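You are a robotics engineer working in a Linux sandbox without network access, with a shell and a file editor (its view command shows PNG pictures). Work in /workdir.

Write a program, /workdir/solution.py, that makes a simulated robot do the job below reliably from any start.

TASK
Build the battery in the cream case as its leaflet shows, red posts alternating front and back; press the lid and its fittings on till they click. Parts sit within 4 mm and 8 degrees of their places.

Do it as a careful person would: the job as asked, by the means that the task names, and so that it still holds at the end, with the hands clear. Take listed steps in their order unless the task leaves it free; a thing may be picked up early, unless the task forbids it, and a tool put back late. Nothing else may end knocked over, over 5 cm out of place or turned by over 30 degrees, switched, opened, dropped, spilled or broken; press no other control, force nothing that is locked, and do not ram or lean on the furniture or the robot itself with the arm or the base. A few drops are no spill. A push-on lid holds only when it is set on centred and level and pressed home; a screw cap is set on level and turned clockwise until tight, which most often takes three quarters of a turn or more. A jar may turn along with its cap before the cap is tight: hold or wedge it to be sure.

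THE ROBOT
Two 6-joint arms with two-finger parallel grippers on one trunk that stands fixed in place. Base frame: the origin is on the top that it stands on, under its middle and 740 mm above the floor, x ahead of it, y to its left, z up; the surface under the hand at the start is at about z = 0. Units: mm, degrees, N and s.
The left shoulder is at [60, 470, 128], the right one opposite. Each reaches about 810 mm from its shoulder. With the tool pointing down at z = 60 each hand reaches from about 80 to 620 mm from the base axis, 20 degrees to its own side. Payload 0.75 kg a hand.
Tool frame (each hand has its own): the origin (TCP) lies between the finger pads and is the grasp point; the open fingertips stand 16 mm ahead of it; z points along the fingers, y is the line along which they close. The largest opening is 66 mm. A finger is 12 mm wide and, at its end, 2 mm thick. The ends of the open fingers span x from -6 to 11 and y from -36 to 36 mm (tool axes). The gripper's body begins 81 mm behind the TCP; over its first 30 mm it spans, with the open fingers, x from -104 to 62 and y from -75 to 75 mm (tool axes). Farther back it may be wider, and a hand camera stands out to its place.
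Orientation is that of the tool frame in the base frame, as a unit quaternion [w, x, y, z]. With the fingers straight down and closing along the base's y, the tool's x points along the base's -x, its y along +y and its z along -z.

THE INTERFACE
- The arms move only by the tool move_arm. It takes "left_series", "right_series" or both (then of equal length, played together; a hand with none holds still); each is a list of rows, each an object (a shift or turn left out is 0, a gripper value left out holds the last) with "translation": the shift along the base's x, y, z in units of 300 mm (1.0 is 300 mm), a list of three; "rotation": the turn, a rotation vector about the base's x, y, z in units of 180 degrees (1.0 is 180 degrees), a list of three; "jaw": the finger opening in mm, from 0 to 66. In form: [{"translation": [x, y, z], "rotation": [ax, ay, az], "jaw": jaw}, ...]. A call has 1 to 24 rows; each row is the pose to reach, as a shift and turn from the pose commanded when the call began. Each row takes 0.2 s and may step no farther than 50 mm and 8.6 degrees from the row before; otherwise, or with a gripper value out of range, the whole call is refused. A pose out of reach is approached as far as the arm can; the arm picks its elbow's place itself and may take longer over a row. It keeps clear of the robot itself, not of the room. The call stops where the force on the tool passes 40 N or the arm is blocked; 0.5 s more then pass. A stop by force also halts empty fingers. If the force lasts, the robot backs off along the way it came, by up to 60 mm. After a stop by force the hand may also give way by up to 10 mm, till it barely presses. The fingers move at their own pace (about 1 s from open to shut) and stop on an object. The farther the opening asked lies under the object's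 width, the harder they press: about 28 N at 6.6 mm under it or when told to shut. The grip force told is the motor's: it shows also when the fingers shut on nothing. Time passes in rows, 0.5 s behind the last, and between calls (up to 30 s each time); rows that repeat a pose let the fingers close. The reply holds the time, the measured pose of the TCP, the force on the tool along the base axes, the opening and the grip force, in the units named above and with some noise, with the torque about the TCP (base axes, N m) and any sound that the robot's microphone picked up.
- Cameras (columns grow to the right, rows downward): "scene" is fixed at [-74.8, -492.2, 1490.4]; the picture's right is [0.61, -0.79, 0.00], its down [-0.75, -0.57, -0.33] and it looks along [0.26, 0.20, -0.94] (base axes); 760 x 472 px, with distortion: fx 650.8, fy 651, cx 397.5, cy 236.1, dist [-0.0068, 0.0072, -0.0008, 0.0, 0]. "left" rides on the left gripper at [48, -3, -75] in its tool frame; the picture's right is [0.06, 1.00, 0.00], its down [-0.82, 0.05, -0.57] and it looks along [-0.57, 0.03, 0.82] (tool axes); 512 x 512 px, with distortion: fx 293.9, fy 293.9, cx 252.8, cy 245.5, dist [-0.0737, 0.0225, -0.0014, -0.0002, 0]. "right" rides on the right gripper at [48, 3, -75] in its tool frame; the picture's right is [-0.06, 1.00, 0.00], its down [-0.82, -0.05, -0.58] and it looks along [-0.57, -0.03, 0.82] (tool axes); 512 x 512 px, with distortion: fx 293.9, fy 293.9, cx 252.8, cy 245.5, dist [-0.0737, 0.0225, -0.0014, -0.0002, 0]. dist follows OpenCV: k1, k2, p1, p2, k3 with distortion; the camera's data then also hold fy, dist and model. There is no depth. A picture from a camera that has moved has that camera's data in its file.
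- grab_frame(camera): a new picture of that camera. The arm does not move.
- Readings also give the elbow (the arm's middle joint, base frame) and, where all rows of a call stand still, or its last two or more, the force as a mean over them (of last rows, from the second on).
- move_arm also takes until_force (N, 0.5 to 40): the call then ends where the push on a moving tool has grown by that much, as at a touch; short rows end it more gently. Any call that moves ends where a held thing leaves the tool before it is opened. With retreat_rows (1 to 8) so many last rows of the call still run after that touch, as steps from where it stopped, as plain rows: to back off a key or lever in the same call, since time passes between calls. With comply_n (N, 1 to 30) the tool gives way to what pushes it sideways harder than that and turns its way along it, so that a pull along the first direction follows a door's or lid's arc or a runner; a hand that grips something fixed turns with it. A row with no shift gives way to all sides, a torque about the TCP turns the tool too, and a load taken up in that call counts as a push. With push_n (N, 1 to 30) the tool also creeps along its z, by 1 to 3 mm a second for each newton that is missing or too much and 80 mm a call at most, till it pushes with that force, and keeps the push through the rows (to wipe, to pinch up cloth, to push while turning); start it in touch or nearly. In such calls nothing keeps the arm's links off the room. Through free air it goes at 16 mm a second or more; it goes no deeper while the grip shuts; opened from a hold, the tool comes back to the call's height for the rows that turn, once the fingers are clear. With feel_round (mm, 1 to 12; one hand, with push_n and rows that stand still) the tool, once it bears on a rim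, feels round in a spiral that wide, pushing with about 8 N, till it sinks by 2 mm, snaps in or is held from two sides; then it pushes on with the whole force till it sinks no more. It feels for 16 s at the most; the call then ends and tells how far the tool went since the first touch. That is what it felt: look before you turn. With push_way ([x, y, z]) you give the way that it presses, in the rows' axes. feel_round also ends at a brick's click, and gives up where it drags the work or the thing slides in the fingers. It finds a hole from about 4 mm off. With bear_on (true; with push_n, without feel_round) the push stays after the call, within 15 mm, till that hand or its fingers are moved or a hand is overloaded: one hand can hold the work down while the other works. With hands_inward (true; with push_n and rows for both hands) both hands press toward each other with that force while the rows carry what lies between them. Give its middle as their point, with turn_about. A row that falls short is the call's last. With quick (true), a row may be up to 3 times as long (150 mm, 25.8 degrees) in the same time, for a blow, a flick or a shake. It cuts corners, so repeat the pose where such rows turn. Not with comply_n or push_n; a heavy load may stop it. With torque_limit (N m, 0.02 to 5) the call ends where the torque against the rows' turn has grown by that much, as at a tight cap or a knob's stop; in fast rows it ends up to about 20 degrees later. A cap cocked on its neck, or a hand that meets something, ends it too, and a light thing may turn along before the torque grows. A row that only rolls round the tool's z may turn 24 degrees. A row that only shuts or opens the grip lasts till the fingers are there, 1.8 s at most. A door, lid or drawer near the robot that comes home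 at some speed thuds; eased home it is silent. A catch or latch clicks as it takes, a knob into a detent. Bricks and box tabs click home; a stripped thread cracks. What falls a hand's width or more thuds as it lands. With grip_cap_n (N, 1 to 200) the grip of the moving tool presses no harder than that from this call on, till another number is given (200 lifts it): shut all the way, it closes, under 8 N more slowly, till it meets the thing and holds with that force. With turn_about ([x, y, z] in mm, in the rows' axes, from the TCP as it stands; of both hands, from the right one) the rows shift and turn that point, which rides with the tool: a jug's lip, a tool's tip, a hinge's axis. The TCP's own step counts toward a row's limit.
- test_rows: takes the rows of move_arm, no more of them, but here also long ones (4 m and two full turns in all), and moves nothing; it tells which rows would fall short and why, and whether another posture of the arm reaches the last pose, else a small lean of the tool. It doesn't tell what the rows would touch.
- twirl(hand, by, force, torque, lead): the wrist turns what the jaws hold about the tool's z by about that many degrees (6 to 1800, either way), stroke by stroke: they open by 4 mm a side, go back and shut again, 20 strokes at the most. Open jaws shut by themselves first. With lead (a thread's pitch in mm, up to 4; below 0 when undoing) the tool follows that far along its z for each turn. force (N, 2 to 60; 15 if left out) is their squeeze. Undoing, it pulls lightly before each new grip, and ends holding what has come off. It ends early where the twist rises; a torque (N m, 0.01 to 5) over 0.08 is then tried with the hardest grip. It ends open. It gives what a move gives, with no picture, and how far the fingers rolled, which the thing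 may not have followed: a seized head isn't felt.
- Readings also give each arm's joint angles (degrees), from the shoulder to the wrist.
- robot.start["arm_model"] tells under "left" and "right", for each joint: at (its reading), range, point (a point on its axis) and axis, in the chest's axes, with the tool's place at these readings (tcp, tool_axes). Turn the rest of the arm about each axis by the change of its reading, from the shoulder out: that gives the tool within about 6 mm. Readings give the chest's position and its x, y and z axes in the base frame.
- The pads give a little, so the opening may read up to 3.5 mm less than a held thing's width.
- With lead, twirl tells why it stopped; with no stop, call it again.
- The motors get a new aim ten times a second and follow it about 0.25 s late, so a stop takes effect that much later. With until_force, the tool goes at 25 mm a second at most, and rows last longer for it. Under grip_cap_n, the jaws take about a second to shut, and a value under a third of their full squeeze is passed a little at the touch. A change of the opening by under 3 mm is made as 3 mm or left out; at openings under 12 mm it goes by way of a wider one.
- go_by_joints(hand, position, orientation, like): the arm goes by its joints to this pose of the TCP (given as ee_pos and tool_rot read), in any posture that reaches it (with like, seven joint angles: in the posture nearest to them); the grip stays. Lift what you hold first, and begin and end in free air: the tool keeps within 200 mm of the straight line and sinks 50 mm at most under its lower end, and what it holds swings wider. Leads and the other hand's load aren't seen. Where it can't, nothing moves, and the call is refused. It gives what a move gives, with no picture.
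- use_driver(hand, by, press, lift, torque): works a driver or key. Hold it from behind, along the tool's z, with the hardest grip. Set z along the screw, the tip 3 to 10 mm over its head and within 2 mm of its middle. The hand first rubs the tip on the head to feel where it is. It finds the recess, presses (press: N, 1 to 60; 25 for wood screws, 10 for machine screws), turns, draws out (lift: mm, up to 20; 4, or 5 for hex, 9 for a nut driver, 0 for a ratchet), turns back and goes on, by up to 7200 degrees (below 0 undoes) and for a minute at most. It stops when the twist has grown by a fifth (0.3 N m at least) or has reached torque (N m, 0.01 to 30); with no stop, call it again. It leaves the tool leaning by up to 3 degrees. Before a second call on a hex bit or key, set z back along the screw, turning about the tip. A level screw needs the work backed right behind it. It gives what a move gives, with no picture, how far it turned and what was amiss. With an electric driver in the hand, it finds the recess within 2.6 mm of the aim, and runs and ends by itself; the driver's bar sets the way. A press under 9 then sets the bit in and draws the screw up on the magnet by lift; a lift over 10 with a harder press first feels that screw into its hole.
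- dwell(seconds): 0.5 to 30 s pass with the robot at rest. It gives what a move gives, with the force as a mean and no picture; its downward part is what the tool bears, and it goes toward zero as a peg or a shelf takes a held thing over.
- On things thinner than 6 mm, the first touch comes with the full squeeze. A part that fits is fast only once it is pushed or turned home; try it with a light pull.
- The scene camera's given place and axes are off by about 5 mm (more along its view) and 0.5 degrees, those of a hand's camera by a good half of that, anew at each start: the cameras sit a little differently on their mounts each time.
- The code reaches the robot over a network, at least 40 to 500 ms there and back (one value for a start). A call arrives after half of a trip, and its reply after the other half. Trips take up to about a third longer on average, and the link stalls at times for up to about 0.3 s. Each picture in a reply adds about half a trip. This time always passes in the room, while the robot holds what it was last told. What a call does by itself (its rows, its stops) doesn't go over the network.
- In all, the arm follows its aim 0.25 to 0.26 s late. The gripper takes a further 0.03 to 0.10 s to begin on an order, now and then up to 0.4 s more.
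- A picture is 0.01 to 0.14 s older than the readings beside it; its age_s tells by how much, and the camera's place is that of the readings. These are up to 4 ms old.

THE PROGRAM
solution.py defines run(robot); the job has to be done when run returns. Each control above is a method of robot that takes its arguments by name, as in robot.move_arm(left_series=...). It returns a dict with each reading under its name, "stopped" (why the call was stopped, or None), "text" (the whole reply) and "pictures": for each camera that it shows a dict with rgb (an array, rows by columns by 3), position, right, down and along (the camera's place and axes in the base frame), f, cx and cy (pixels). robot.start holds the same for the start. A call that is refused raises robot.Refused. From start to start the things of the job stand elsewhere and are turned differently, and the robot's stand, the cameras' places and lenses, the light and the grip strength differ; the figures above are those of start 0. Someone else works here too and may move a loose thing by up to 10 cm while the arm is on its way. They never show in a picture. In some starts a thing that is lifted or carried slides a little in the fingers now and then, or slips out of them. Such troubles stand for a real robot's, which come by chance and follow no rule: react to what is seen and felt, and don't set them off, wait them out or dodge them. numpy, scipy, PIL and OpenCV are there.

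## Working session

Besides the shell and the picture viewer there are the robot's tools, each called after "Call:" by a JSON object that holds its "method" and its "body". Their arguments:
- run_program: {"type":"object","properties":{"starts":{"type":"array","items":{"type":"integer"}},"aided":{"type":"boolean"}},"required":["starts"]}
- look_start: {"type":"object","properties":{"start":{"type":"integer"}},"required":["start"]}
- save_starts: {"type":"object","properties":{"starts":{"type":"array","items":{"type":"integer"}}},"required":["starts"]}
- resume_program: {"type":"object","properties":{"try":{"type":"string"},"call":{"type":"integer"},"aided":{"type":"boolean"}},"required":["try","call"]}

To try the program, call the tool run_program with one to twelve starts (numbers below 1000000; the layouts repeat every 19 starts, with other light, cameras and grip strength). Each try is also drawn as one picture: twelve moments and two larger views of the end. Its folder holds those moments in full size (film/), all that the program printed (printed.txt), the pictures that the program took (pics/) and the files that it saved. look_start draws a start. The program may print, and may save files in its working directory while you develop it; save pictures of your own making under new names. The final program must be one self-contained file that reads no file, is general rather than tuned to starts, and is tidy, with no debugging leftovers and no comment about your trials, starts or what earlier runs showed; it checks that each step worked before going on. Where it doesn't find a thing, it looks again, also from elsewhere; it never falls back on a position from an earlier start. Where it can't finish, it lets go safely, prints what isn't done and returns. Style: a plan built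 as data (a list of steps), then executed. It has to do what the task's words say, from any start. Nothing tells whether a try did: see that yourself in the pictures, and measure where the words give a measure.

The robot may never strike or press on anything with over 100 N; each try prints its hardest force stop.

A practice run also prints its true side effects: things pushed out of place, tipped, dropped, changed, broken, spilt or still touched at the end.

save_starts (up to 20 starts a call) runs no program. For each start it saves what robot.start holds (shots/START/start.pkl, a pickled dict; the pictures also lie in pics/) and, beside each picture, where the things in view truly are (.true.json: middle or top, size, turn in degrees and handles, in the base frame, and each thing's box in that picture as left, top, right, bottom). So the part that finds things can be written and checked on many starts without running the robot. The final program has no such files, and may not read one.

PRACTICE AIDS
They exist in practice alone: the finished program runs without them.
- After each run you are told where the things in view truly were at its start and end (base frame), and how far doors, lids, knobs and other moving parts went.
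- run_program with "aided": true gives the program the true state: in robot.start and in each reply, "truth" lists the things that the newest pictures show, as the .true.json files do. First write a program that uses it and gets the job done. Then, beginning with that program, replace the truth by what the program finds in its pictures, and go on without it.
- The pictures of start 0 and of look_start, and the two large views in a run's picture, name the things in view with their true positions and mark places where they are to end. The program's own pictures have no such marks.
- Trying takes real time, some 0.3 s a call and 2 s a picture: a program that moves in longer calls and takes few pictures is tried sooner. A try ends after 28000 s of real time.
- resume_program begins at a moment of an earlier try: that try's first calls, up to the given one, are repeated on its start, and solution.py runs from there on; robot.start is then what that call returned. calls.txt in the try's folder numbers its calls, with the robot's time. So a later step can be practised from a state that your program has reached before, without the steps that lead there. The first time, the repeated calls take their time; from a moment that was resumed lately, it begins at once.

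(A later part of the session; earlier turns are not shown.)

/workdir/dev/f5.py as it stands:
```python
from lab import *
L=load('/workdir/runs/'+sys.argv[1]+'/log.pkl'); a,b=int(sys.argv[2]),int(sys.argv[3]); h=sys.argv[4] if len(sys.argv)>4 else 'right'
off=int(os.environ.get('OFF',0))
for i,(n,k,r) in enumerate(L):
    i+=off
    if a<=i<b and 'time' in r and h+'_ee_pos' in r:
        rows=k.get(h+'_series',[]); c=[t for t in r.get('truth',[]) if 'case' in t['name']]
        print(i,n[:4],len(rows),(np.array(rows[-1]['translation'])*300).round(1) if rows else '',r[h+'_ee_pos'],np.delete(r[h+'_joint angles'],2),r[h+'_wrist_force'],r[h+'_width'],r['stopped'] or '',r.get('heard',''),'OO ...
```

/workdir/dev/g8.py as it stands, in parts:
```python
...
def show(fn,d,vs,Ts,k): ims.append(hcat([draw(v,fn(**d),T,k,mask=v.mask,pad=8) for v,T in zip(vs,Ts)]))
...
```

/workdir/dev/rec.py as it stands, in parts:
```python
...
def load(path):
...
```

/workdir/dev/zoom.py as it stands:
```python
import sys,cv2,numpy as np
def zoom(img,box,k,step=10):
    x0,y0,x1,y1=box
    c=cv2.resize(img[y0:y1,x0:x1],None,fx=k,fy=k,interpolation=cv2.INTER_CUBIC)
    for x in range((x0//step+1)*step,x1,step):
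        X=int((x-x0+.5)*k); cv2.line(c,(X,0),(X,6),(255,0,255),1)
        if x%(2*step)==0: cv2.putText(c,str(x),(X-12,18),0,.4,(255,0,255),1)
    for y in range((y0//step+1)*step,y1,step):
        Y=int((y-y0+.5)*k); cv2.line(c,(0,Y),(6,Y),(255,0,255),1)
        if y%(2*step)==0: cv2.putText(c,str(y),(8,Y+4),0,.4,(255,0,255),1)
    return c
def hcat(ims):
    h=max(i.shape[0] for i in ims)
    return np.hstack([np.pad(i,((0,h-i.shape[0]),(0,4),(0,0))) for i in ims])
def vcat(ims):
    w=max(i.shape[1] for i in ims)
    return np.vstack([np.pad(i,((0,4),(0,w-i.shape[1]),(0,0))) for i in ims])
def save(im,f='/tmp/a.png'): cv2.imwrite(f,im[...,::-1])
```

Call:
{"method": "run_program", "body": {"starts": [0,1,3,4,6,7,12,14], "aided": true}}

```text
start 0: the program ran to its end; ended at 1328 s after 910 calls; force stops 0; side effects: none; picture: runs/019_start0/film.png
truly, at the start (base frame, mm): empty battery case middle [275.0, -175.0, 46.0], turned 134.0 degrees; plate pack middle [135.0, 11.0, 52.0], turned 5.0 degrees; plate pack middle [123.0, -147.0, 52.0], turned -129.0 degrees; plate pack middle [478.0, 116.0, 52.0], turned -80.0 degrees; plate pack middle [389.0, 160.0, 52.0], turned 165.0 degrees; plate pack middle [188.0, 138.0, 52.0], turned 1.0 degrees; plate pack middle [480.0, -10.0, 52.0], turned -16.0 degrees; cell link middle [95.0, -219.0, 5.0], turned 26.0 degrees; cell link middle [418.0, -360.0, 5.0], turned -117.0 degrees; cell link middle [312.0, -440.0, 5.0], turned 144.0 degrees; cell link middle [221.0, -627.0, 5.0], turned -164.0 degrees; cell link middle [321.0, -568.0, 5.0], turned -22.0 degrees; terminal pillar middle [529.0, -457.0, 20.0], turned 108.0 degrees; terminal pillar middle [239.0, -439.0, 20.0], turned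 45.0 degrees; blue battery lid middle [436.0, -189.0, 20.0], turned -85.0 degrees; yellow vent strip middle [241.0, -344.0, 10.0], turned 80.0 degrees
truly, at the end (base frame, mm): empty battery case middle [275.0, -174.0, 46.0], turned 134.0 degrees; plate pack middle [286.0, -184.0, 57.0], turned 134.0 degrees; plate pack middle [324.0, -224.0, 57.0], turned 134.0 degrees; plate pack middle [227.0, -124.0, 57.0], turned -47.0 degrees; plate pack middle [266.0, -164.0, 57.0], turned -47.0 degrees; plate pack middle [304.0, -205.0, 57.0], turned -47.0 degrees; plate pack middle [247.0, -144.0, 57.0], turned 133.0 degrees; cell link middle [260.0, -189.0, 98.0], turned 133.0 degrees; cell link middle [298.0, -229.0, 98.0], turned -47.0 degrees; cell link middle [311.0, -179.0, 98.0], turned -47.0 degrees; terminal pillar middle [242.0, -108.0, 113.0], turned -88.0 degrees; terminal pillar middle [340.0, -209.0, 113.0], turned -91.0 degrees; blue battery lid middle [275.0, -174.0, 108.0], turned 134.0 degrees; yellow vent strip middle [240.0, -150.0, 129.0], turned -46.0 degrees; yellow vent strip middle [298.0, -211.0, 129.0], turned 134.0 degrees; green charge eye middle [284.0, -146.0, 127.0], turned 164.0 degrees
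The battery is built.

start 1: the program ran to its end; ended at 1514 s after 1021 calls; force stops 0; side effects: none; picture: runs/019_start1/film.png
truly, at the start (base frame, mm): empty battery case middle [303.0, -93.0, 46.0], turned -88.0 degrees; plate pack middle [269.0, 170.0, 60.0], turned -87.0 degrees; plate pack middle [477.0, 60.0, 52.0], turned 176.0 degrees; plate pack middle [131.0, -44.0, 52.0], turned -66.0 degrees; plate pack middle [194.0, 285.0, 52.0], turned 21.0 degrees; plate pack middle [98.0, 188.0, 52.0], turned -84.0 degrees; plate pack middle [66.0, 80.0, 52.0], turned -119.0 degrees; cell link middle [406.0, -257.0, 5.0], turned 60.0 degrees; cell link middle [539.0, -408.0, 5.0], turned 94.0 degrees; cell link middle [235.0, -404.0, 5.0], turned 83.0 degrees; cell link middle [338.0, -435.0, 5.0], turned 134.0 degrees; cell link middle [333.0, -356.0, 5.0], turned -28.0 degrees; terminal pillar middle [54.0, -198.0, 20.0], turned -62.0 degrees; terminal pillar middle [281.0, -514.0, 20.0], turned -72.0 degrees; blue battery lid middle [435.0, -103.0, 20.0], turned -82.0 degrees; yellow vent strip middle [20.0, -282.0, 10.0], turned -38.0 degrees
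truly, at the end (base frame, mm): empty battery case middle [303.0, -92.0, 46.0], turned -88.0 degrees; plate pack middle [301.0, -51.0, 57.0], turned 92.0 degrees; plate pack middle [305.0, -105.0, 57.0], turned 93.0 degrees; plate pack middle [301.0, -21.0, 57.0], turned -88.0 degrees; plate pack middle [307.0, -162.0, 57.0], turned 92.0 degrees; plate pack middle [305.0, -135.0, 57.0], turned -88.0 degrees; cell link middle [284.0, -121.0, 98.0], turned 92.0 degrees; cell link middle [323.0, -35.0, 98.0], turned -88.0 degrees; cell link middle [326.0, -89.0, 98.0], turned -88.0 degrees; cell link middle [328.0, -147.0, 98.0], turned -88.0 degrees; terminal pillar middle [279.0, -23.0, 113.0], turned 49.0 degrees; blue battery lid middle [303.0, -92.0, 108.0], turned -88.0 degrees; yellow vent strip middle [310.0, -50.0, 129.0], turned 92.0 degrees; yellow vent strip middle [314.0, -134.0, 129.0], turned -88.0 degrees; green charge eye middle [278.0, -107.0, 127.0], turned -41.0 degrees; red post cap middle [278.0, -23.0, 127.0], turned 135.0 degrees
The battery is built.

start 3: the program ran to its end; ended at 1467 s after 1064 calls; force stops 2, the hardest at 40 N; side effects: none; picture: runs/019_start3/film.png
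truly, at the start (base frame, mm): empty battery case middle [274.0, -94.0, 46.0], turned -93.0 degrees; plate pack middle [432.0, 68.0, 52.0], turned 17.0 degrees; plate pack middle [430.0, 234.0, 52.0], turned -12.0 degrees; plate pack middle [184.0, -23.0, 52.0], turned 164.0 degrees; plate pack middle [547.0, 139.0, 52.0], turned 82.0 degrees; plate pack middle [326.0, 130.0, 60.0], turned -89.0 degrees; plate pack middle [360.0, -49.0, 52.0], turned 179.0 degrees; cell link middle [64.0, -68.0, 5.0], turned -59.0 degrees; cell link middle [316.0, -238.0, 5.0], turned 172.0 degrees; cell link middle [130.0, -254.0, 5.0], turned -152.0 degrees; cell link middle [75.0, -341.0, 5.0], turned -97.0 degrees; cell link middle [352.0, -297.0, 5.0], turned -95.0 degrees; terminal pillar middle [357.0, -501.0, 20.0], turned 63.0 degrees; terminal pillar middle [250.0, -357.0, 20.0], turned 167.0 degrees; blue battery lid middle [433.0, -110.0, 20.0], turned -90.0 degrees; yellow vent strip middle [464.0, -412.0, 10.0], turned -28.0 degrees
truly, at the end (base frame, mm): empty battery case middle [275.0, -94.0, 46.0], turned -93.0 degrees; plate pack middle [273.0, -135.0, 57.0], turned -93.0 degrees; plate pack middle [272.0, -163.0, 57.0], turned 87.0 degrees; plate pack middle [278.0, -24.0, 57.0], turned -93.0 degrees; plate pack middle [273.0, -107.0, 57.0], turned 87.0 degrees; plate pack middle [276.0, -53.0, 57.0], turned 87.0 degrees; plate pack middle [274.0, -79.0, 57.0], turned -93.0 degrees; cell link middle [254.0, -65.0, 98.0], turned -93.0 degrees; cell link middle [299.0, -39.0, 98.0], turned 87.0 degrees; cell link middle [295.0, -94.0, 98.0], turned -93.0 degrees; terminal pillar middle [249.0, -161.0, 113.0], turned 150.0 degrees; terminal pillar middle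 [255.0, -23.0, 113.0], turned 103.0 degrees; blue battery lid middle [275.0, -94.0, 109.0], turned -93.0 degrees; yellow vent strip middle [286.0, -52.0, 132.0], turned -93.0 degrees; yellow vent strip middle [282.0, -136.0, 130.0], turned -93.0 degrees; green charge eye middle [248.0, -107.0, 128.0], turned 103.0 degrees
The battery is built.

start 4: the program ran to its end; ended at 1409 s after 1235 calls; force stops 1, the hardest at 40 N; side effects: none; picture: runs/019_start4/film.png
truly, at the start (base frame, mm): empty battery case middle [241.0, -109.0, 46.0], turned 93.0 degrees; plate pack middle [240.0, 232.0, 52.0], turned -95.0 degrees; plate pack middle [180.0, 176.0, 56.0], turned 114.0 degrees; plate pack middle [464.0, 109.0, 52.0], turned -5.0 degrees; plate pack middle [509.0, 209.0, 52.0], turned 59.0 degrees; plate pack middle [154.0, 29.0, 52.0], turned -44.0 degrees; plate pack middle [371.0, 60.0, 60.0], turned -90.0 degrees; cell link middle [125.0, -64.0, 5.0], turned 79.0 degrees; cell link middle [87.0, -160.0, 5.0], turned 63.0 degrees; cell link middle [393.0, -543.0, 5.0], turned 119.0 degrees; cell link middle [333.0, -497.0, 5.0], turned -27.0 degrees; cell link middle [64.0, -345.0, 5.0], turned 42.0 degrees; terminal pillar middle [185.0, -369.0, 20.0], turned -127.0 degrees; terminal pillar middle [116.0, -360.0, 20.0], turned 177.0 degrees; blue battery lid middle [393.0, -108.0, 20.0], turned -63.0 degrees; yellow vent strip middle [318.0, -258.0, 10.0], turned 175.0 degrees
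truly, at the end (base frame, mm): empty battery case middle [241.0, -109.0, 46.0], turned 93.0 degrees; plate pack middle [241.0, -95.0, 57.0], turned -87.0 degrees; plate pack middle [238.0, -67.0, 57.0], turned 92.0 degrees; plate pack middle [242.0, -152.0, 57.0], turned -87.0 degrees; plate pack middle [237.0, -39.0, 57.0], turned -87.0 degrees; plate pack middle [245.0, -179.0, 57.0], turned 93.0 degrees; plate pack middle [241.0, -124.0, 57.0], turned 93.0 degrees; cell link middle [262.0, -81.0, 98.0], turned -87.0 degrees; cell link middle [216.0, -54.0, 98.0], turned 93.0 degrees; cell link middle [222.0, -167.0, 98.0], turned -88.0 degrees; cell link middle [264.0, -136.0, 98.0], turned -87.0 degrees; terminal pillar middle [260.0, -38.0, 113.0], turned -157.0 degrees; blue battery lid middle [241.0, -109.0, 108.0], turned 93.0 degrees; yellow vent strip middle [234.0, -152.0, 129.0], turned 93.0 degrees; yellow vent strip middle [230.0, -68.0, 129.0], turned -87.0 degrees; green charge eye middle [266.0, -94.0, 127.0], turned -170.0 degrees
The battery is built.

start 6: the program ran to its end; ended at 792 s after 609 calls; force stops 0; side effects: none; picture: runs/019_start6/film.png
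truly, at the start (base frame, mm): empty battery case middle [262.0, -135.0, 46.0], turned -92.0 degrees; plate pack middle [459.0, 145.0, 52.0], turned 10.0 degrees; plate pack middle [167.0, 89.0, 52.0], turned -35.0 degrees; plate pack middle [140.0, -181.0, 52.0], turned -164.0 degrees; plate pack middle [161.0, 242.0, 52.0], turned 59.0 degrees; plate pack middle [480.0, 51.0, 52.0], turned -162.0 degrees; plate pack middle [241.0, 13.0, 52.0], turned 97.0 degrees; cell link middle [385.0, -261.0, 5.0], turned 160.0 degrees; cell link middle [352.0, -324.0, 5.0], turned 16.0 degrees; cell link middle [58.0, -191.0, 5.0], turned -30.0 degrees; cell link middle [170.0, 7.0, 5.0], turned -100.0 degrees; cell link middle [206.0, -532.0, 5.0], turned -11.0 degrees; terminal pillar middle [228.0, -285.0, 20.0], turned 47.0 degrees; terminal pillar middle [185.0, -471.0, 20.0], turned -9.0 degrees; blue battery lid middle [460.0, -120.0, 20.0], turned -93.0 degrees; yellow vent strip middle [142.0, -60.0, 10.0], turned -21.0 degrees
truly, at the end (base frame, mm): empty battery case middle [262.0, -135.0, 46.0], turned -92.0 degrees; plate pack middle [260.0, -205.0, 57.0], turned 88.0 degrees; plate pack middle [261.0, -176.0, 57.0], turned -92.0 degrees; plate pack middle [266.0, -65.0, 57.0], turned -92.0 degrees; plate pack middle [262.0, -149.0, 57.0], turned 88.0 degrees; plate pack middle [265.0, -92.0, 57.0], turned 87.0 degrees; plate pack middle [263.0, -120.0, 57.0], turned -92.0 degrees; cell link middle [282.0, -191.0, 98.0], turned 87.0 degrees; cell link middle [284.0, -135.0, 98.0], turned -92.0 degrees; cell link middle [287.0, -79.0, 98.0], turned 88.0 degrees; cell link middle [241.0, -106.0, 98.0], turned -93.0 degrees; cell link middle [206.0, -532.0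, 5.0], turned -11.0 degrees; terminal pillar middle [228.0, -285.0, 20.0], turned 47.0 degrees; terminal pillar middle [185.0, -471.0, 20.0], turned -9.0 degrees; blue battery lid middle [460.0, -120.0, 20.0], turned -93.0 degrees; yellow vent strip middle [142.0, -60.0, 10.0], turned -21.0 degrees
Stopped: the right arm cannot get down to the link. Not done: link from cell 4 to 5, pillar on cell 1, pillar on cell 6, lid, charge eye, vent strip at the + end, vent strip at the - end, red cap, black cap.

start 7: the program ran to its end; ended at 1341 s after 1058 calls; force stops 0; side effects: none; picture: runs/019_start7/film.png
truly, at the start (base frame, mm): empty battery case middle [273.0, -110.0, 46.0], turned -90.0 degrees; plate pack middle [140.0, -15.0, 52.0], turned 67.0 degrees; plate pack middle [98.0, 78.0, 52.0], turned -103.0 degrees; plate pack middle [188.0, -236.0, 52.0], turned -109.0 degrees; plate pack middle [458.0, 180.0, 52.0], turned 26.0 degrees; plate pack middle [123.0, 247.0, 52.0], turned 125.0 degrees; plate pack middle [355.0, -111.0, 52.0], turned 175.0 degrees; cell link middle [25.0, -336.0, 5.0], turned 40.0 degrees; cell link middle [133.0, -81.0, 5.0], turned -150.0 degrees; cell link middle [487.0, -331.0, 5.0], turned 123.0 degrees; cell link middle [397.0, -423.0, 5.0], turned 168.0 degrees; cell link middle [345.0, -371.0, 5.0], turned -133.0 degrees; terminal pillar middle [306.0, -438.0, 20.0], turned -120.0 degrees; terminal pillar middle [293.0, -280.0, 20.0], turned -165.0 degrees; blue battery lid middle [447.0, -106.0, 20.0], turned -89.0 degrees; yellow vent strip middle [189.0, -119.0, 10.0], turned 101.0 degrees
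truly, at the end (base frame, mm): empty battery case middle [274.0, -109.0, 46.0], turned -90.0 degrees; blue battery lid middle [274.0, -109.0, 108.0], turned -90.0 degrees; yellow vent strip middle [283.0, -151.0, 129.0], turned 90.0 degrees; yellow vent strip middle [282.0, -67.0, 129.0], turned -89.0 degrees; green charge eye middle [248.0, -123.0, 127.0], turned 33.0 degrees; red post cap middle [251.0, -39.0, 127.0], turned 146.0 degrees; black post cap middle [252.0, -179.0, 127.0], turned -119.0 degrees; refilled battery middle [298.0, 480.0, 58.0], turned -90.0 degrees; red terminal boot middle [343.0, 350.0, 15.0], turned -90.0 degrees; brass thumb nut middle [284.0, 350.0, 6.0], turned -90.0 degrees; black terminal boot middle [343.0, 294.0, 15.0], turned -90.0 degrees; terminal spacer middle [230.0, 350.0, 5.0], turned -90.0 degrees; brass thumb nut middle [284.0, 294.0, 6.0], turned -90.0 degrees; white vent filter middle [403.0, 322.0, 9.0], turned -90.0 degrees; terminal spacer middle [230.0, 294.0, 5.0], turned -90.0 degrees; leaflet middle [582.0, 480.0, 133.0], turned -90.0 degrees
The battery is built.

start 12: the program ran to its end; ended at 1094 s after 988 calls; force stops 0; side effects: none; picture: runs/019_start12/film.png
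truly, at the start (base frame, mm): empty battery case middle [263.0, -86.0, 46.0], turned -87.0 degrees; plate pack middle [130.0, 113.0, 52.0], turned -44.0 degrees; plate pack middle [265.0, 122.0, 60.0], turned -90.0 degrees; plate pack middle [146.0, 230.0, 52.0], turned -101.0 degrees; plate pack middle [482.0, 209.0, 52.0], turned -17.0 degrees; plate pack middle [472.0, 97.0, 52.0], turned 159.0 degrees; plate pack middle [139.0, -34.0, 52.0], turned -8.0 degrees; cell link middle [111.0, -217.0, 5.0], turned -113.0 degrees; cell link middle [243.0, -244.0, 5.0], turned -122.0 degrees; cell link middle [388.0, -340.0, 5.0], turned -61.0 degrees; cell link middle [349.0, -220.0, 5.0], turned -174.0 degrees; cell link middle [251.0, -382.0, 5.0], turned -113.0 degrees; terminal pillar middle [162.0, -241.0, 20.0], turned -125.0 degrees; terminal pillar middle [469.0, -376.0, 20.0], turned 151.0 degrees; blue battery lid middle [444.0, -205.0, 20.0], turned 83.0 degrees; yellow vent strip middle [117.0, -329.0, 10.0], turned 11.0 degrees
truly, at the end (base frame, mm): empty battery case middle [263.0, -86.0, 46.0], turned -87.0 degrees; plate pack middle [262.0, -72.0, 57.0], turned -87.0 degrees; plate pack middle [264.0, -129.0, 57.0], turned -87.0 degrees; plate pack middle [263.0, -100.0, 57.0], turned 94.0 degrees; plate pack middle [267.0, -156.0, 57.0], turned 93.0 degrees; plate pack middle [260.0, -44.0, 57.0], turned 93.0 degrees; plate pack middle [258.0, -15.0, 57.0], turned -87.0 degrees; blue battery lid middle [263.0, -86.0, 108.0], turned -87.0 degrees; yellow vent strip middle [269.0, -44.0, 129.0], turned -87.0 degrees; yellow vent strip middle [274.0, -128.0, 129.0], turned 93.0 degrees; green charge eye middle [238.0, -102.0, 128.0], turned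 46.0 degrees; red post cap middle [237.0, -18.0, 127.0], turned -159.0 degrees; black post cap middle [245.0, -157.0, 127.0], turned -133.0 degrees; refilled battery middle [298.0, 480.0, 58.0], turned -90.0 degrees; red terminal boot middle [343.0, 350.0, 15.0], turned -90.0 degrees; brass thumb nut middle [284.0, 350.0, 6.0], turned -90.0 degrees
The battery is built.

start 14: the program ran to its end; ended at 929 s after 797 calls; force stops 7, the hardest at 43 N; side effects: none; picture: runs/019_start14/film.png
truly, at the start (base frame, mm): empty battery case middle [257.0, -99.0, 46.0], turned -93.0 degrees; plate pack middle [282.0, 201.0, 60.0], turned -88.0 degrees; plate pack middle [172.0, 82.0, 52.0], turned 95.0 degrees; plate pack middle [101.0, -72.0, 52.0], turned 121.0 degrees; plate pack middle [159.0, 272.0, 52.0], turned 175.0 degrees; plate pack middle [124.0, 172.0, 52.0], turned 166.0 degrees; plate pack middle [434.0, 11.0, 52.0], turned -86.0 degrees; cell link middle [363.0, -438.0, 5.0], turned -72.0 degrees; cell link middle [439.0, -251.0, 5.0], turned -56.0 degrees; cell link middle [248.0, -454.0, 5.0], turned -48.0 degrees; cell link middle [455.0, -393.0, 5.0], turned -134.0 degrees; cell link middle [370.0, -286.0, 5.0], turned -88.0 degrees; terminal pillar middle [352.0, -104.0, 20.0], turned -125.0 degrees; terminal pillar middle [221.0, -393.0, 20.0], turned -169.0 degrees; blue battery lid middle [433.0, -110.0, 20.0], turned -90.0 degrees; yellow vent strip middle [106.0, -174.0, 10.0], turned 163.0 degrees
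truly, at the end (base frame, mm): empty battery case middle [242.0, -90.0, 46.0], turned -65.0 degrees; plate pack middle [224.0, -51.0, 57.0], turned 115.0 degrees; plate pack middle [236.0, -76.0, 57.0], turned -65.0 degrees; plate pack middle [212.0, -26.0, 57.0], turned -66.0 degrees; plate pack middle [248.0, -101.0, 57.0], turned 115.0 degrees; plate pack middle [259.0, -128.0, 57.0], turned -65.0 degrees; plate pack middle [154.0, -84.0, 52.0], turned -119.0 degrees; cell link middle [363.0, -438.0, 5.0], turned -72.0 degrees; cell link middle [439.0, -251.0, 5.0], turned -56.0 degrees; cell link middle [248.0, -454.0, 5.0], turned -48.0 degrees; cell link middle [455.0, -393.0, 5.0], turned -134.0 degrees; cell link middle [370.0, -286.0, 5.0], turned -88.0 degrees; terminal pillar middle [352.0, -104.0, 20.0], turned -125.0 degrees; terminal pillar middle [221.0, -393.0, 20.0], turned -169.0 degrees; blue battery lid middle [433.0, -110.0, 20.0], turned -90.0 degrees; yellow vent strip middle [106.0, -174.0, 10.0], turned 163.0 degrees
Stopped: no pack can be gripped where it lies. Not done: pack in cell 6, link from cell 1 to 2, link from cell 3 to 4, link from cell 5 to 6, link from cell 2 to 3, link from cell 4 to 5, pillar on cell 1, pillar on cell 6, lid, charge eye, vent strip at the + end, vent strip at the - end, red cap, black cap.
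```

```bash
cd /workdir
for s in 0 1 3 4 6 7 12 14; do echo == $s; grep "TROUBLE\|END\|Trace\|lost\|travel" runs/019_start$s/notes.txt | cut -c1-200; grep -c . runs/019_start$s/notes.txt; done
```

```text
== 0
 483  735 TROUBLE link from cell 5 to 6 the link slipped out of the fingers
 814 1194 TROUBLE red cap the red cap is not where it was
 909 1327 END cpu 62
421
== 1
 397  624 TROUBLE pack in cell 4 the pack does not go in
 452  692 TROUBLE pack in cell 4 the pack does not go in
 694 1033 TROUBLE link from cell 4 to 5 the link is not where it was
1020 1514 END cpu 76
510
== 3
 500  732 TROUBLE link from cell 5 to 6 the link cannot be seated as it is held
 555  793 TROUBLE link from cell 5 to 6 the link jams
 756 1064 TROUBLE lid the lid is not where it was
1063 1467 END cpu 75
497
== 4
 280  368 TROUBLE pack in cell 5 the pack slipped out of the fingers
 333  418 TROUBLE pack in cell 5 the pack does not go in
 357  447 TROUBLE pack in cell 5 the pack slipped out of the fingers
 417  504 TROUBLE pack in cell 5 the pack does not go in
 475  562 TROUBLE pack in cell 5 the pack does not go in
1234 1409 END cpu 90
626
== 6
 366  483 TROUBLE pack in cell 4 the pack does not go in
 594  753 TROUBLE link from cell 4 to 5 the right arm cannot get down to the link
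 596  758 TROUBLE link from cell 4 to 5 the right arm cannot get down to the link
 598  764 TROUBLE link from cell 4 to 5 the right arm cannot get down to the link
 600  770 TROUBLE link from cell 4 to 5 the right arm cannot get down to the link
 602  776 TROUBLE link from cell 4 to 5 the right arm cannot get down to the link
 604  782 TROUBLE link from cell 4 to 5 the right arm cannot get down to the link
 606  788 TROUBLE link from cell 4 to 5 the right arm cannot get down to the link
 608  792 END cpu 72
304
== 7
 175  238 TROUBLE pack in cell 1 the pack does not go in
 835 1065 TROUBLE vent strip at the - end no strip can be gripped where it lies
1057 1340 END cpu 76
464
== 12
 298  343 TROUBLE pack in cell 5 the pack does not go in
 320  369 TROUBLE pack in cell 5 the pack slipped out of the fingers
 987 1094 END cpu 62
483
== 14
 255  326 TROUBLE pack in cell 3 the case is not where it was
 348  430 TROUBLE pack in cell 3 the pack does not go in
 402  480 TROUBLE pack in cell 3 the pack does not go in
 463  552 TROUBLE pack in cell 3 the pack does not go in
 493  589 TROUBLE pack in cell 3 the pack is not where it was
 503  602 stock: lost case 0.1562081198884423 1158
 714  855 TROUBLE pack in cell 6 no pack can be gripped where it lies
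 794  919 TROUBLE pack in cell 6 no pack can be gripped where it lies
 796  928 END cpu 98
308
```

```bash
cd /workdir; sed -n '/STEP 13/,$p' runs/019_start3/notes.txt | grep -v "confirm\|base 0.[7-9]" | cut -c1-150 | sed 's/  */ /g'
```

```text
 741 1046 STEP 13 lid cpu 58
 741 1046 direct [ 436.27 -114.89 -0.37 0.05 -0.09 -90.53] 0.3 170
 756 1064 TROUBLE lid the lid is not where it was
 771 1083 find lid 0.54 0.83 1434 [ 444.72 -143.38 0.01 -0.14 0.09 -91.24]
 771 1083 direct [ 444.72 -143.38 0.01 -0.14 0.09 -91.24] 0.2 180
 793 1111 base 0.00 0 [0. 0. 0. 0. 0. 0.]
 793 1111 see 0.78 [-2.71 -3.08 7.61 -0.04 0.08 -0.1 ]
 795 1113 base 0.00 0 [0. 0. 0. 0. 0. 0.]
 795 1113 see 0.76 [-1.03 0.81 7.34 0.02 0.1 0.23]
 797 1115 base 0.00 0 [0. 0. 0. 0. 0. 0.]
 797 1115 see 0.77 [ 0.35 0.48 6.05 0.02 -0.15 0.22]
 799 1117 base 0.00 0 [0. 0. 0. 0. 0. 0.]
 799 1117 see 0.78 [ 0.11 -0.07 6.08 -0.05 -0.16 0.28]
 800 1118 sunk 7.2 [-1.1, -2.5, -1.1]
 802 1120 lowered 0.78 [-1.19 -0.25 4.07 0.23 -0.11 0.36] [4.6, 8.5, 6.0] None
 803 1122 press 12 [-2.6, -4.7, 10.6] [ 0.02 -0.46 0. -0.06 0.01 -0.05] False
 804 1123 press 19 [0.0, -1.5, 22.3] [ 0. 0. 0.1 -0. -0. -0. ] False
 805 1124 press 25 [-1.3, -1.8, 24.6] [0. 0. 0. 0. 0. 0.] False
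 806 1125 press 30 [-2.0, -4.2, 29.1] [-0. 0.09 0.08 0.09 0.08 0. ] False
 807 1127 press 33 [-2.3, -6.4, 32.6] [0. 0. 0. 0. 0. 0.] False
 808 1128 press 35 [-1.3, -1.6, 0.3] [ 0.09 -0.2 0.1 -0. 0. -0. ] False
 812 1133 anchor jump [ 0.54 0.75 -0.91 -0.25 0.1 -0.4 ] 1133.4
 814 1135 base 0.68 285 [-2.4 -0.07 1.26 0.01 0.09 0.3 ]
 814 1135 inspect 0.85 288 [ 1.04 -0.05 2.56 -0.13 0.07 0.09]
 823 1148 press 12 [1.4, 3.6, 14.9] [ 0.4 -0.02 0.59 0.08 -0.08 -0.01] False
 824 1149 press 19 [-0.1, -1.7, 17.8] [-0.01 -0.01 0.09 0.09 0.08 0. ] False
 825 1150 press 25 [-1.5, -1.7, 23.4] [ 0.1 0.09 -0. -0. -0. -0. ] False
 826 1152 press 30 [1.9, 4.3, 38.2] [ 0. -0.09 0.12 -0.09 -0.08 -0. ] False
 827 1153 press 33 [2.7, 4.4, 38.3] [0. 0. 0. 0. 0. 0.] False
 828 1154 press 35 [2.5, 4.9, 38.1] [0. 0. 0. 0. 0. 0.] False
 839 1170 press 12 [3.3, 5.0, 13.6] [ 0.1 0.2 2.68 0.02 0.32 -0.01] False
 840 1172 press 19 [-0.5, -0.4, 17.7] [ 0.3 0.08 0.1 -0. 0. -0. ] False
 841 1173 press 25 [0.5, 1.4, 27.2] [ 0.1 -0.01 0.1 -0. 0. -0. ] False
 842 1174 press 30 [0.4, 1.1, 27.9] [ 0.31 0.28 -0. 0. -0. -0. ] False
 843 1175 press 33 [-2.5, -4.4, 0.4] [-0.18 0.02 -0.87 -0.25 -0.07 0.01] False
 846 1179 anchor jump [-0. -0.1 0.3 -0. 0. -0. ] 1179.1
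 848 1181 inspect 0.86 287 [ 0.03 -0.04 0.06 -0.07 -0.02 -0.02]
 848 1181 STEP 14 charge eye cpu 61
 848 1181 direct [ 214.67 -400.33 -0.04 -0.01 0.06 -0. ] 0.3 170
 866 1204 see 0.64 [ 1.22 1.19 8.09 -0.15 -0.12 -0.43]
 868 1207 see 0.70 [ 1.21 -0.3 7.91 -0.34 -0.11 -0.72]
 870 1209 see 0.69 [ 0.14 -0.18 7.05 -0.34 0.16 -0.5 ]
 872 1210 see 0.72 [ 0.92 -0.06 5.19 -0.5 0.22 -0.45]
 874 1213 see 0.71 [-0.17 -0.43 4.83 -0.56 0.39 -0.48]
 875 1214 sunk 1.7 [-0.3, 0.9, 8.0]
 877 1215 lowered 0.66 [-0.1 -0.2 5.42 -0.09 -0.75 -0.21] [2.4, 7.2, 9.0] None
 878 1218 press 12 [-0.6, 3.3, 15.1] [ 0.09 -0.39 0.15 -0.06 -0.08 -0.01] False
 879 1219 press 19 [1.9, 5.7, 14.5] [-0.78 0.04 3.51 -0.02 0.15 -0.18] True
 884 1224 inspect 0.83 30 [-0.19 -0.01 0.29 0.02 -0.04 -0. ]
 884 1224 STEP 15 vent strip at the + end cpu 63
 884 1224 direct [ 464.3 -417.86 -0.67 0.39 0.86 151.78] 0.2 180
 906 1252 see 0.69 [ 2.02 2.22 9.84 -0.05 0.02 0.15]
 908 1254 see 0.72 [ 0.36 -0.8 4.32 -0.06 0.6 0.11]
 910 1257 see 0.73 [ 0.64 1.34 1.62 -0.05 0.79 0.3 ]
 912 1258 see 0.70 [ 0.02 1.56 1.63 -0.02 1.01 0.33]
 914 1261 see 0.70 [-0.71 -0.27 2.31 -0.06 1.03 0.29]
 916 1263 base 0.67 46 [-0.15 -0.33 0.11 -0. -0. 0.04]
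 916 1263 see 0.75 [ 0.58 -0.5 2.25 -0.18 0.64 0.25]
 918 1265 see 0.71 [-0.02 -0.81 4.44 -0.52 0.42 0.2 ]
 920 1267 see 0.73 [ 1.09 0.63 4.37 -0.62 0.33 0.23]
 922 1269 base 0.63 49 [ 0.09 0.08 -0.03 0.02 0. -0.05]
 922 1269 see 0.73 [ 0.24 0.09 2.94 -0.62 0.43 0.33]
 923 1271 sunk 2.8 [-1.8, -2.3, 1.8]
 925 1272 lowered 0.78 [ 0.56 -0.04 -0.08 -0.05 -0.22 0.03] [7.5, 11.5, 3.0] None
 926 1274 press 12 [0.7, 0.3, 9.3] [ 0.25 -0.28 0.29 -0.11 -0.14 0.09] False
 927 1275 press 19 [3.0, 3.6, 24.4] [ 0.09 -0.02 0.58 0.08 0.08 -0.16] True
 932 1281 inspect 0.83 89 [ 0.74 -0.03 -0.6 0.01 0.06 -0.09]
 932 1281 STEP 16 vent strip at the - end cpu 64
 932 1281 relay strip [ 357.03 -174.08 -1.1 0.14 0.54 87.91] right 18 160 [ 376. -328. 0. -0. -0. -120.]
 958 1326 direct [ 376.3 -327.95 -1.31 0.42 0.23 -120.13] 0.0 180
 984 1361 base 0.69 40 [ 0.31 0.28 0.06 -0.02 0. -0.05]
 984 1361 see 0.76 [ 0.76 -1.38 9.1 0.2 -0.37 0.04]
 986 1363 base 0.58 51 [-0.23 -0.31 0.17 -0.02 -0. -0.02]
 986 1363 see 0.78 [-0.85 -0.53 2.41 0.59 0.27 0.07]
 988 1365 base 0.68 51 [ 0. 0.03 0.04 -0.03 0.01 -0.01]
 988 1365 see 0.78 [-0.85 -0.47 2.39 0.61 0.21 0.08]
 990 1368 see 0.78 [0.26 0.01 3.69 0.66 0.05 0.4 ]
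 991 1369 sunk 2.9 [0.0, -2.0, 6.1]
 993 1370 lowered 0.86 [ 0.57 -0.11 -0.2 -0.04 0.13 0.01] [5.0, 6.8, 4.3] None
 994 1372 press 12 [-1.5, -0.6, 12.3] [-0.08 -0.29 0.31 -0.11 -0.02 -0.06] False
 995 1373 press 19 [4.0, 4.9, 24.0] [-0.21 -0.18 1.5 0.08 -0.09 -0.09] True
1000 1379 base 0.57 146 [ 0. 0. 0.15 -0. -0.01 0.04]
1000 1379 inspect 0.88 80 [ 0.01 0.15 -1.56 -0.02 0.07 0.1 ]
1000 1379 STEP 17 red cap cpu 71
1000 1379 direct [ 126.5 -157.41 0.49 -0.08 -0.2 0. ] 0.3 170
1015 1404 base 0.64 133 [-0.11 -0.51 -0.24 -0. 0. 0.02]
1017 1406 base 0.55 87 [-0.04 0.02 -0.01 0. -0. -0.02]
1017 1406 see 0.52 [-0.81 -0.2 8.1 -0.29 0.48 0.37]
1019 1409 base 0.61 83 [ 0.13 0.29 -0.16 0.01 -0.02 0.1 ]
1019 1409 see 0.53 [ 0.34 0.09 5.71 -0.48 -0.06 0.25]
1020 1410 sunk 6.0 [0.1, 0.0, 3.5]
1022 1412 lowered 0.51 [ 0.13 -0.82 -0.12 -0.15 -0.3 -0.25] [4.4, 10.2, 3.9] None
1023 1414 press 12 [1.0, 0.9, 13.2] [-0.15 0.31 0.92 0.09 0.24 0.08] False
1024 1415 press 19 [-1.5, -4.1, 16.9] [ 0.08 -0.1 1.05 -0.21 -0.11 -0.36] True
1029 1421 inspect 0.76 36 [ 0.78 -0.48 0.24 0.07 0.12 0. ]
1029 1421 STEP 18 black cap cpu 73
1029 1421 direct [ 255.95 -300.93 -0.54 0. -0.12 0. ] 0.0 180
1045 1442 base 0.65 113 [ 0.03 -0.24 0.02 0.02 0.03 0. ]
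1047 1444 base 0.67 94 [ 0.13 0.09 -0.25 0.02 -0. -0.02]
1047 1444 see 0.58 [-0.6 -0.28 10.28 0.33 0.14 -0.19]
1049 1446 base 0.64 78 [ 0.04 -0.24 -0.15 0.02 0.01 0.01]
1049 1446 see 0.56 [-0.58 0.17 4.65 -0.27 0.91 -0.2 ]
1050 1447 sunk 7.4 [-0.3, -0.1, 1.5]
1052 1448 lowered 0.74 [-0.29 0.34 -0.42 0.63 -0.21 0.15] [3.8, 6.5, 4.6] None
1053 1450 press 12 [2.9, 5.5, 17.1] [-0.03 -0.1 0.72 -0.04 0.02 -0.05] False
1054 1451 press 19 [0.7, 1.6, 17.2] [ 0. 0.11 0.01 -0.01 -0.12 -0. ] False
1055 1453 press 25 [-0.1, 1.7, 22.8] [-0.23 -0.09 0.81 -0.01 -0.12 -0.23] True
1060 1459 base 0.66 195 [-0.03 0.55 0.41 -0.03 0.02 0.1 ]
1060 1459 inspect 0.63 36 [-1.35 -0.27 0.35 0.04 -0.19 -0. ]
1063 1467 END cpu 75
```

```bash
cd /workdir/dev; cat > tr.py <<'E'
"""tr.py RUN a b name...: truth changes"""
from lab import *
L=load('/workdir/runs/'+sys.argv[1]+'/log.pkl'); a,b=int(sys.argv[2]),int(sys.argv[3]); seen=set(); off=int(os.environ.get('OFF',0))
for i,(n,k,r) in enumerate(L):
    i+=off
    if r.get('heard') and a<=i<b: print(i,'HEARD',r['heard'])
    if r.get('stopped') and a<=i<b: print(i,'STOP',r['stopped'][:90])
    for t in r.get('truth',[]):
        key=(t['name'],tuple(t['centre']),t['yaw'],t['tilt'],tuple(t['foot_top_z']))
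        if key not in seen and a<=i<b and (len(sys.argv)<5 or any(w in t['name'] for w in sys.argv[4:])): print(i,*key)
        seen.add(key)
E
python3 tr.py 019_start3 790 1065 lid case strip; echo; python3 tr.py 019_start0 640 760 lid case
```

```text
790 blue battery lid (161.0, -86.0, 186.0) -93.0 1 (166.0, 206.0)
791 blue battery lid (276.0, -95.0, 187.0) -93.0 0 (166.0, 207.0)
792 blue battery lid (272.0, -91.0, 138.0) -93.0 0 (118.0, 158.0)
793 blue battery lid (271.0, -91.0, 137.0) -93.0 0 (117.0, 157.0)
794 blue battery lid (275.0, -93.0, 137.0) -93.0 0 (117.0, 156.0)
796 blue battery lid (275.0, -94.0, 135.0) -93.0 0 (115.0, 155.0)
798 blue battery lid (274.0, -94.0, 135.0) -93.0 0 (115.0, 155.0)
800 blue battery lid (274.0, -93.0, 122.0) -93.0 2 (99.0, 145.0)
801 blue battery lid (274.0, -92.0, 111.0) -93.0 0 (92.0, 131.0)
802 blue battery lid (274.0, -92.0, 111.0) -93.0 0 (91.0, 132.0)
805 blue battery lid (274.0, -92.0, 111.0) -93.0 0 (91.0, 131.0)
808 STOP stopped in row 2 (right hand): the force on the tool passed its limit at 40 N (the reading
808 blue battery lid (274.0, -93.0, 111.0) -93.0 0 (92.0, 131.0)
809 blue battery lid (274.0, -92.0, 112.0) -93.0 0 (93.0, 132.0)
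829 blue battery lid (275.0, -93.0, 109.0) -93.0 0 (89.0, 128.0)
839 blue battery lid (275.0, -94.0, 109.0) -93.0 1 (88.0, 129.0)
841 blue battery lid (274.0, -94.0, 108.0) -93.0 1 (88.0, 129.0)
842 blue battery lid (274.0, -94.0, 108.0) -93.0 0 (88.0, 128.0)
843 STOP stopped in row 3 (right hand): the force on the tool passed its limit at 40 N (the reading
843 blue battery lid (275.0, -94.0, 109.0) -93.0 0 (89.0, 128.0)
844 HEARD snap
879 HEARD snap
897 yellow vent strip (463.0, -413.0, 10.0) -28.0 1 (0.0, 20.0)
898 yellow vent strip (464.0, -413.0, 174.0) -28.0 1 (164.0, 184.0)
900 yellow vent strip (283.0, -52.0, 175.0) -93.0 2 (164.0, 186.0)
902 yellow vent strip (171.0, -45.0, 177.0) -93.0 2 (166.0, 188.0)
903 yellow vent strip (171.0, -46.0, 176.0) -93.0 2 (165.0, 187.0)
904 yellow vent strip (287.0, -55.0, 177.0) -94.0 2 (166.0, 188.0)
905 yellow vent strip (284.0, -51.0, 151.0) -93.0 1 (140.0, 161.0)
906 yellow vent strip (284.0, -50.0, 150.0) -93.0 2 (139.0, 160.0)
907 yellow vent strip (287.0, -52.0, 144.0) -93.0 2 (133.0, 155.0)
909 yellow vent strip (285.0, -52.0, 141.0) -93.0 2 (130.0, 153.0)
913 yellow vent strip (287.0, -53.0, 142.0) -93.0 2 (131.0, 153.0)
915 yellow vent strip (287.0, -52.0, 142.0) -93.0 2 (131.0, 153.0)
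917 yellow vent strip (287.0, -53.0, 144.0) -93.0 2 (133.0, 155.0)
919 yellow vent strip (286.0, -51.0, 144.0) -93.0 2 (133.0, 155.0)
920 yellow vent strip (286.0, -51.0, 144.0) -93.0 1 (133.0, 155.0)
921 yellow vent strip (286.0, -52.0, 143.0) -93.0 2 (132.0, 154.0)
923 yellow vent strip (286.0, -52.0, 137.0) -93.0 2 (126.0, 148.0)
924 yellow vent strip (287.0, -52.0, 132.0) -93.0 1 (121.0, 142.0)
926 yellow vent strip (286.0, -52.0, 131.0) -93.0 0 (121.0, 142.0)
927 HEARD snap
927 yellow vent strip (286.0, -52.0, 131.0) -93.0 0 (121.0, 141.0)
928 HEARD pop
928 yellow vent strip (286.0, -52.0, 132.0) -93.0 0 (122.0, 142.0)
994 yellow vent strip (287.0, -52.0, 132.0) -93.0 0 (122.0, 142.0)
995 HEARD snap
1023 yellow vent strip (286.0, -52.0, 132.0) -93.0 0 (121.0, 142.0)
1024 HEARD snap
1055 HEARD snap

670 blue battery lid (436.0, -189.0, 185.0) -85.0 0 (165.0, 205.0)
671 blue battery lid (436.0, -189.0, 186.0) -85.0 0 (166.0, 205.0)
672 blue battery lid (192.0, -255.0, 189.0) 134.0 0 (169.0, 209.0)
673 blue battery lid (192.0, -255.0, 188.0) 134.0 0 (168.0, 208.0)
674 blue battery lid (274.0, -176.0, 185.0) 134.0 0 (165.0, 205.0)
675 blue battery lid (274.0, -173.0, 138.0) 133.0 0 (118.0, 158.0)
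676 blue battery lid (274.0, -173.0, 138.0) 133.0 0 (118.0, 157.0)
677 blue battery lid (275.0, -172.0, 135.0) 134.0 1 (114.0, 156.0)
678 blue battery lid (274.0, -172.0, 135.0) 134.0 1 (114.0, 156.0)
679 blue battery lid (277.0, -175.0, 134.0) 134.0 1 (113.0, 155.0)
681 blue battery lid (274.0, -175.0, 133.0) 134.0 1 (113.0, 154.0)
682 blue battery lid (274.0, -175.0, 133.0) 134.0 1 (113.0, 153.0)
683 blue battery lid (274.0, -175.0, 122.0) 134.0 1 (102.0, 142.0)
684 blue battery lid (275.0, -174.0, 109.0) 134.0 0 (89.0, 128.0)
686 blue battery lid (275.0, -174.0, 108.0) 134.0 0 (89.0, 128.0)
688 HEARD snap
688 blue battery lid (275.0, -175.0, 108.0) 134.0 0 (88.0, 127.0)
721 HEARD snap
```

```bash
cd /workdir; n() { awk -v a=$2 -v b=$3 '$1>=a && $1<=b' runs/$1/notes.txt | grep -v "confirm\|base 0.[7-9]" | cut -c1-150 | sed 's/  */ /g'; }; n 019_start1 355 397; n 019_start7 135 175;  n 019_start12 255 322; cd dev; python3 f5.py 019_start7 140 176 | cut -c1-150 | sed 's/  */ /g'
```

```text
 370 588 see 0.65 [-0.25 -1.72 9.09 -0.47 -0.06 0.18]
 372 590 see 0.68 [ 1.71 -0.29 4.13 -0.48 -0. 0.78]
 374 592 see 0.66 [ 1.63 -1.63 3.38 -0.6 -0.02 0.03]
 376 595 see 0.66 [-1.05 0.75 2.93 0.05 0.74 -0.19]
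 378 598 see 0.64 [ 1.7 -1.41 4.02 -0.72 -0.3 0.07]
 380 600 see 0.66 [ 1.69 -1.11 4.52 -1.16 -0.91 0.35]
 382 603 see 0.56 [-2.09 1.5 0.7 -0.49 0.24 0.09]
 384 605 see 0.63 [ 1.59 -1.2 3.91 -1.3 -1.04 0.46]
 386 608 see 0.59 [ 1.24 -1.04 1.78 -1.53 -1.21 0.26]
 388 610 see 0.49 [-0.64 1.28 3.42 -0.02 -0.04 -0.26]
 390 613 see 0.52 [ 1.87 -1.05 4.93 -0.95 -1.23 0.17]
 392 615 see 0.51 [ 1.4 -0.66 1.99 -1.57 -2.17 0.31]
 394 618 see 0.43 [-0.92 0.39 3.78 -0.41 0.02 -0.02]
 396 621 see 0.46 [-2.38 1.43 3.4 0.17 0.86 -0.5 ]
 397 624 TROUBLE pack in cell 4 the pack does not go in
 148 209 see 0.68 [ 0.51 0.24 7.55 -0.05 -0.08 0.52]
 150 211 see 0.69 [-1.7 1.15 5.85 -0.06 -0.18 -0.03]
 152 213 see 0.67 [-1.52 -0.57 3.79 -0.86 0.19 -0.13]
 154 215 see 0.63 [-1.31 0.03 3.33 0.37 1. 0.1 ]
 156 217 see 0.61 [-1.32 -0.17 3.72 0.26 1.09 0.18]
 158 219 see 0.58 [-1.32 0.07 3.43 -0.06 1.55 0.07]
 160 221 see 0.52 [ 2.55 0.3 1.47 -0. -0.58 -0.41]
 162 223 see 0.56 [-1.48 -0.14 4.85 0.29 0.4 -0.05]
 164 225 see 0.55 [-1.52 1.28 5.13 0.3 0.76 -0.21]
 166 228 see 0.52 [ 2.38 -0.89 2.19 -0.17 -0.65 -0.43]
 168 230 see 0.57 [-1.38 0.09 3.93 -0.18 0.54 -0.25]
 170 232 see 0.54 [-1.51 0.15 5.42 0.05 0.88 -0.12]
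 172 234 see 0.55 [-1.52 0.22 5.27 0.12 0.88 -0.14]
 174 236 see 0.57 [-1.53 0.03 5.17 0.17 0.83 -0.05]
 175 238 TROUBLE pack in cell 1 the pack does not go in
 271 323 see 0.59 [-2.96 -1.36 8.05 -0.24 1.01 -0.24]
 273 325 see 0.58 [ 1.11 1.19 2.69 -0.23 -0.38 -0.13]
 275 326 see 0.64 [ 1.53 0.28 1.5 -0.35 -0.3 -0.11]
 277 327 see 0.63 [-1.45 -1.65 1.62 -0.73 0.71 -0.05]
 279 328 see 0.61 [ 1.43 0.67 4.15 -0.17 0.14 -0.15]
 281 330 see 0.60 [-2.17 -0.25 4.85 -0.44 1.19 -0.11]
 283 332 see 0.62 [ 1.96 -0.02 1.51 -0.41 0.14 -0.33]
 285 333 see 0.62 [-1.78 -1.16 3.04 -0.59 1.21 -0.24]
 287 334 see 0.57 [ 1.69 -1.64 3.54 -0.1 -0.06 0.05]
 289 336 see 0.59 [-0.03 1.4 6.78 0.81 -0.18 0.28]
 291 337 see 0.69 [ 0.79 0.22 7.06 1.41 -1.11 0.05]
 293 339 see 0.69 [-3.45 0.54 6.97 0.59 1.17 0.23]
 295 340 see 0.66 [ 1.25 -0.21 1.33 -0.08 0.63 -0.06]
 297 342 see 0.70 [0.14 0.52 1.93 0.12 0.73 0.11]
 298 343 TROUBLE pack in cell 5 the pack does not go in
 308 358 direct [153.58 10.34 -0.45 -0.15 0.12 119.72] 0.6 180
 320 369 TROUBLE pack in cell 5 the pack slipped out of the fingers
 321 370 anchor jump [-0.34 -0.41 3.2 -0.14 0.21 -0.01] 369.9
141 move 2 [0. 0. 0.] [137.9, -9.1, 111.1] [78.7 30.1 69.4 4.1 89.3 7. ] [2.2, 7.3, 0.0] 51.5 ([273.0, -110.0], -90.0)
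142 move 7 [ -8.9 -50.5 147.2] [130.3, -55.6, 253.5] [ 78.6 18.6 60.3 4. 108.6 8.1] [0.1, 4.0, -8.1] 51.5 ([273.0, -110.0], -90.0)
144 move 21 [126.7 10.7 -2.9] [256.9, -44.8, 251.1] [ 62.4 17.4 62.8 6.5 92.2 134.4] [0.0, 2.7, -8.2] 51.5 ([273.0, -110.0], -90.0)
145 move 2 [12.8 -1. 0.8] [271.3, -45.1, 251.5] [ 60.7 17.2 63.2 6.8 90.2 146.7] [7.6, 14.6, 2.0] 51.5 ([273.0, -110.0], -90.0)
147 move 3 [ -1.1 3.3 -39.9] [270.7, -45.1, 211.2] [ 60.8 16.4 72.1 6.9 82.2 145.6] [7.5, 11.5, -2.1] 51.5 ([273.0, -110.0], -90.0)
149 move 5 [ 2.7 3.2 -17.6] [271.5, -42.6, 209.7] [ 60.9 16.9 71.6 6.7 82.2 146.3] [0.2, -0.5, -2.4] 51.5 ([273.0, -110.0], -90.0)
151 move 5 [-0.3 -0.6 2. ] [271.3, -43.4, 207.7] [ 60.9 16.9 71.9 6.6 82.1 146.3] [1.7, 2.5, -1.7] 51.5 ([273.0, -110.0], -90.0)
153 move 6 [-2.3 -2.9 11.9] [269.7, -44.7, 207.8] [ 61.5 15.9 73.4 5.5 80.7 146.5] [6.7, 11.9, -1.5] 51.5 ([273.0, -110.0], -90.0)
155 move 5 [ 1.2 -0.4 -5. ] [269.7, -44.6, 208.2] [ 61.5 15.9 73.4 5.5 80.8 146.4] [2.9, 8.2, -1.9] 51.5 ([273.0, -110.0], -90.0)
157 move 5 [ 0.9 -0.5 -0.1] [270.3, -45.6, 207.6] [ 61.3 15.9 73.5 5.5 80.9 146.4] [4.2, 6.5, -1.5] 51.5 ([273.0, -110.0], -90.0)
159 move 5 [-0.9 2.3 -8.9] [270.4, -45.2, 205.7] [ 61.7 17. 72.1 4.6 82.5 147.2] [1.8, 2.3, -1.0] 51.5 ([273.0, -110.0], -90.0)
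161 move 5 [-0.8 1.9 3.1] [269.4, -43.0, 209.1] [ 62. 17. 71.4 4.5 82.7 147.3] [1.7, 2.7, -1.3] 51.5 ([273.0, -110.0], -90.0)
163 move 5 [ 2.4 -1.5 -0.5] [270.7, -43.7, 209.4] [ 61.9 17. 71.4 4.4 82.7 147.4] [0.6, 1.3, -1.7] 51.5 ([273.0, -110.0], -90.0)
165 move 5 [-0.6 -0.4 -0.4] [269.7, -45.1, 207.1] [ 61.9 17. 71.7 4.4 82.9 147.4] [2.0, 3.7, -1.3] 51.5 ([273.0, -110.0], -90.0)
167 move 5 [0.6 1.1 2.6] [270.3, -43.4, 208.0] [ 61.8 17. 71.6 4.6 82.5 147.2] [1.6, 4.5, -1.3] 51.5 ([273.0, -110.0], -90.0)
169 move 5 [-0.7 -0.6 -1.7] [270.1, -43.9, 209.4] [ 61.8 17. 71.4 4.6 82.9 147.2] [1.0, 1.6, -2.6] 51.5 ([273.0, -110.0], -90.0)
171 move 5 [0.1 0.2 1.1] [270.2, -43.7, 209.6] [ 61.8 17. 71.3 4.6 82.8 147.2] [1.9, 3.0, -1.8] 51.5 ([273.0, -110.0], -90.0)
173 move 5 [-0. -0.1 -0.2] [269.9, -43.8, 209.3] [ 61.8 17. 71.4 4.7 82.8 147.2] [1.5, 2.9, -1.4] 51.5 ([273.0, -110.0], -90.0)
175 move 5 [ 1.5 -0.7 0.1] [270.9, -44.5, 210.1] [ 61.7 17. 71.3 4.7 83. 147.2] [1.9, 2.1, -1.6] 51.5 ([273.0, -110.0], -90.0)
```

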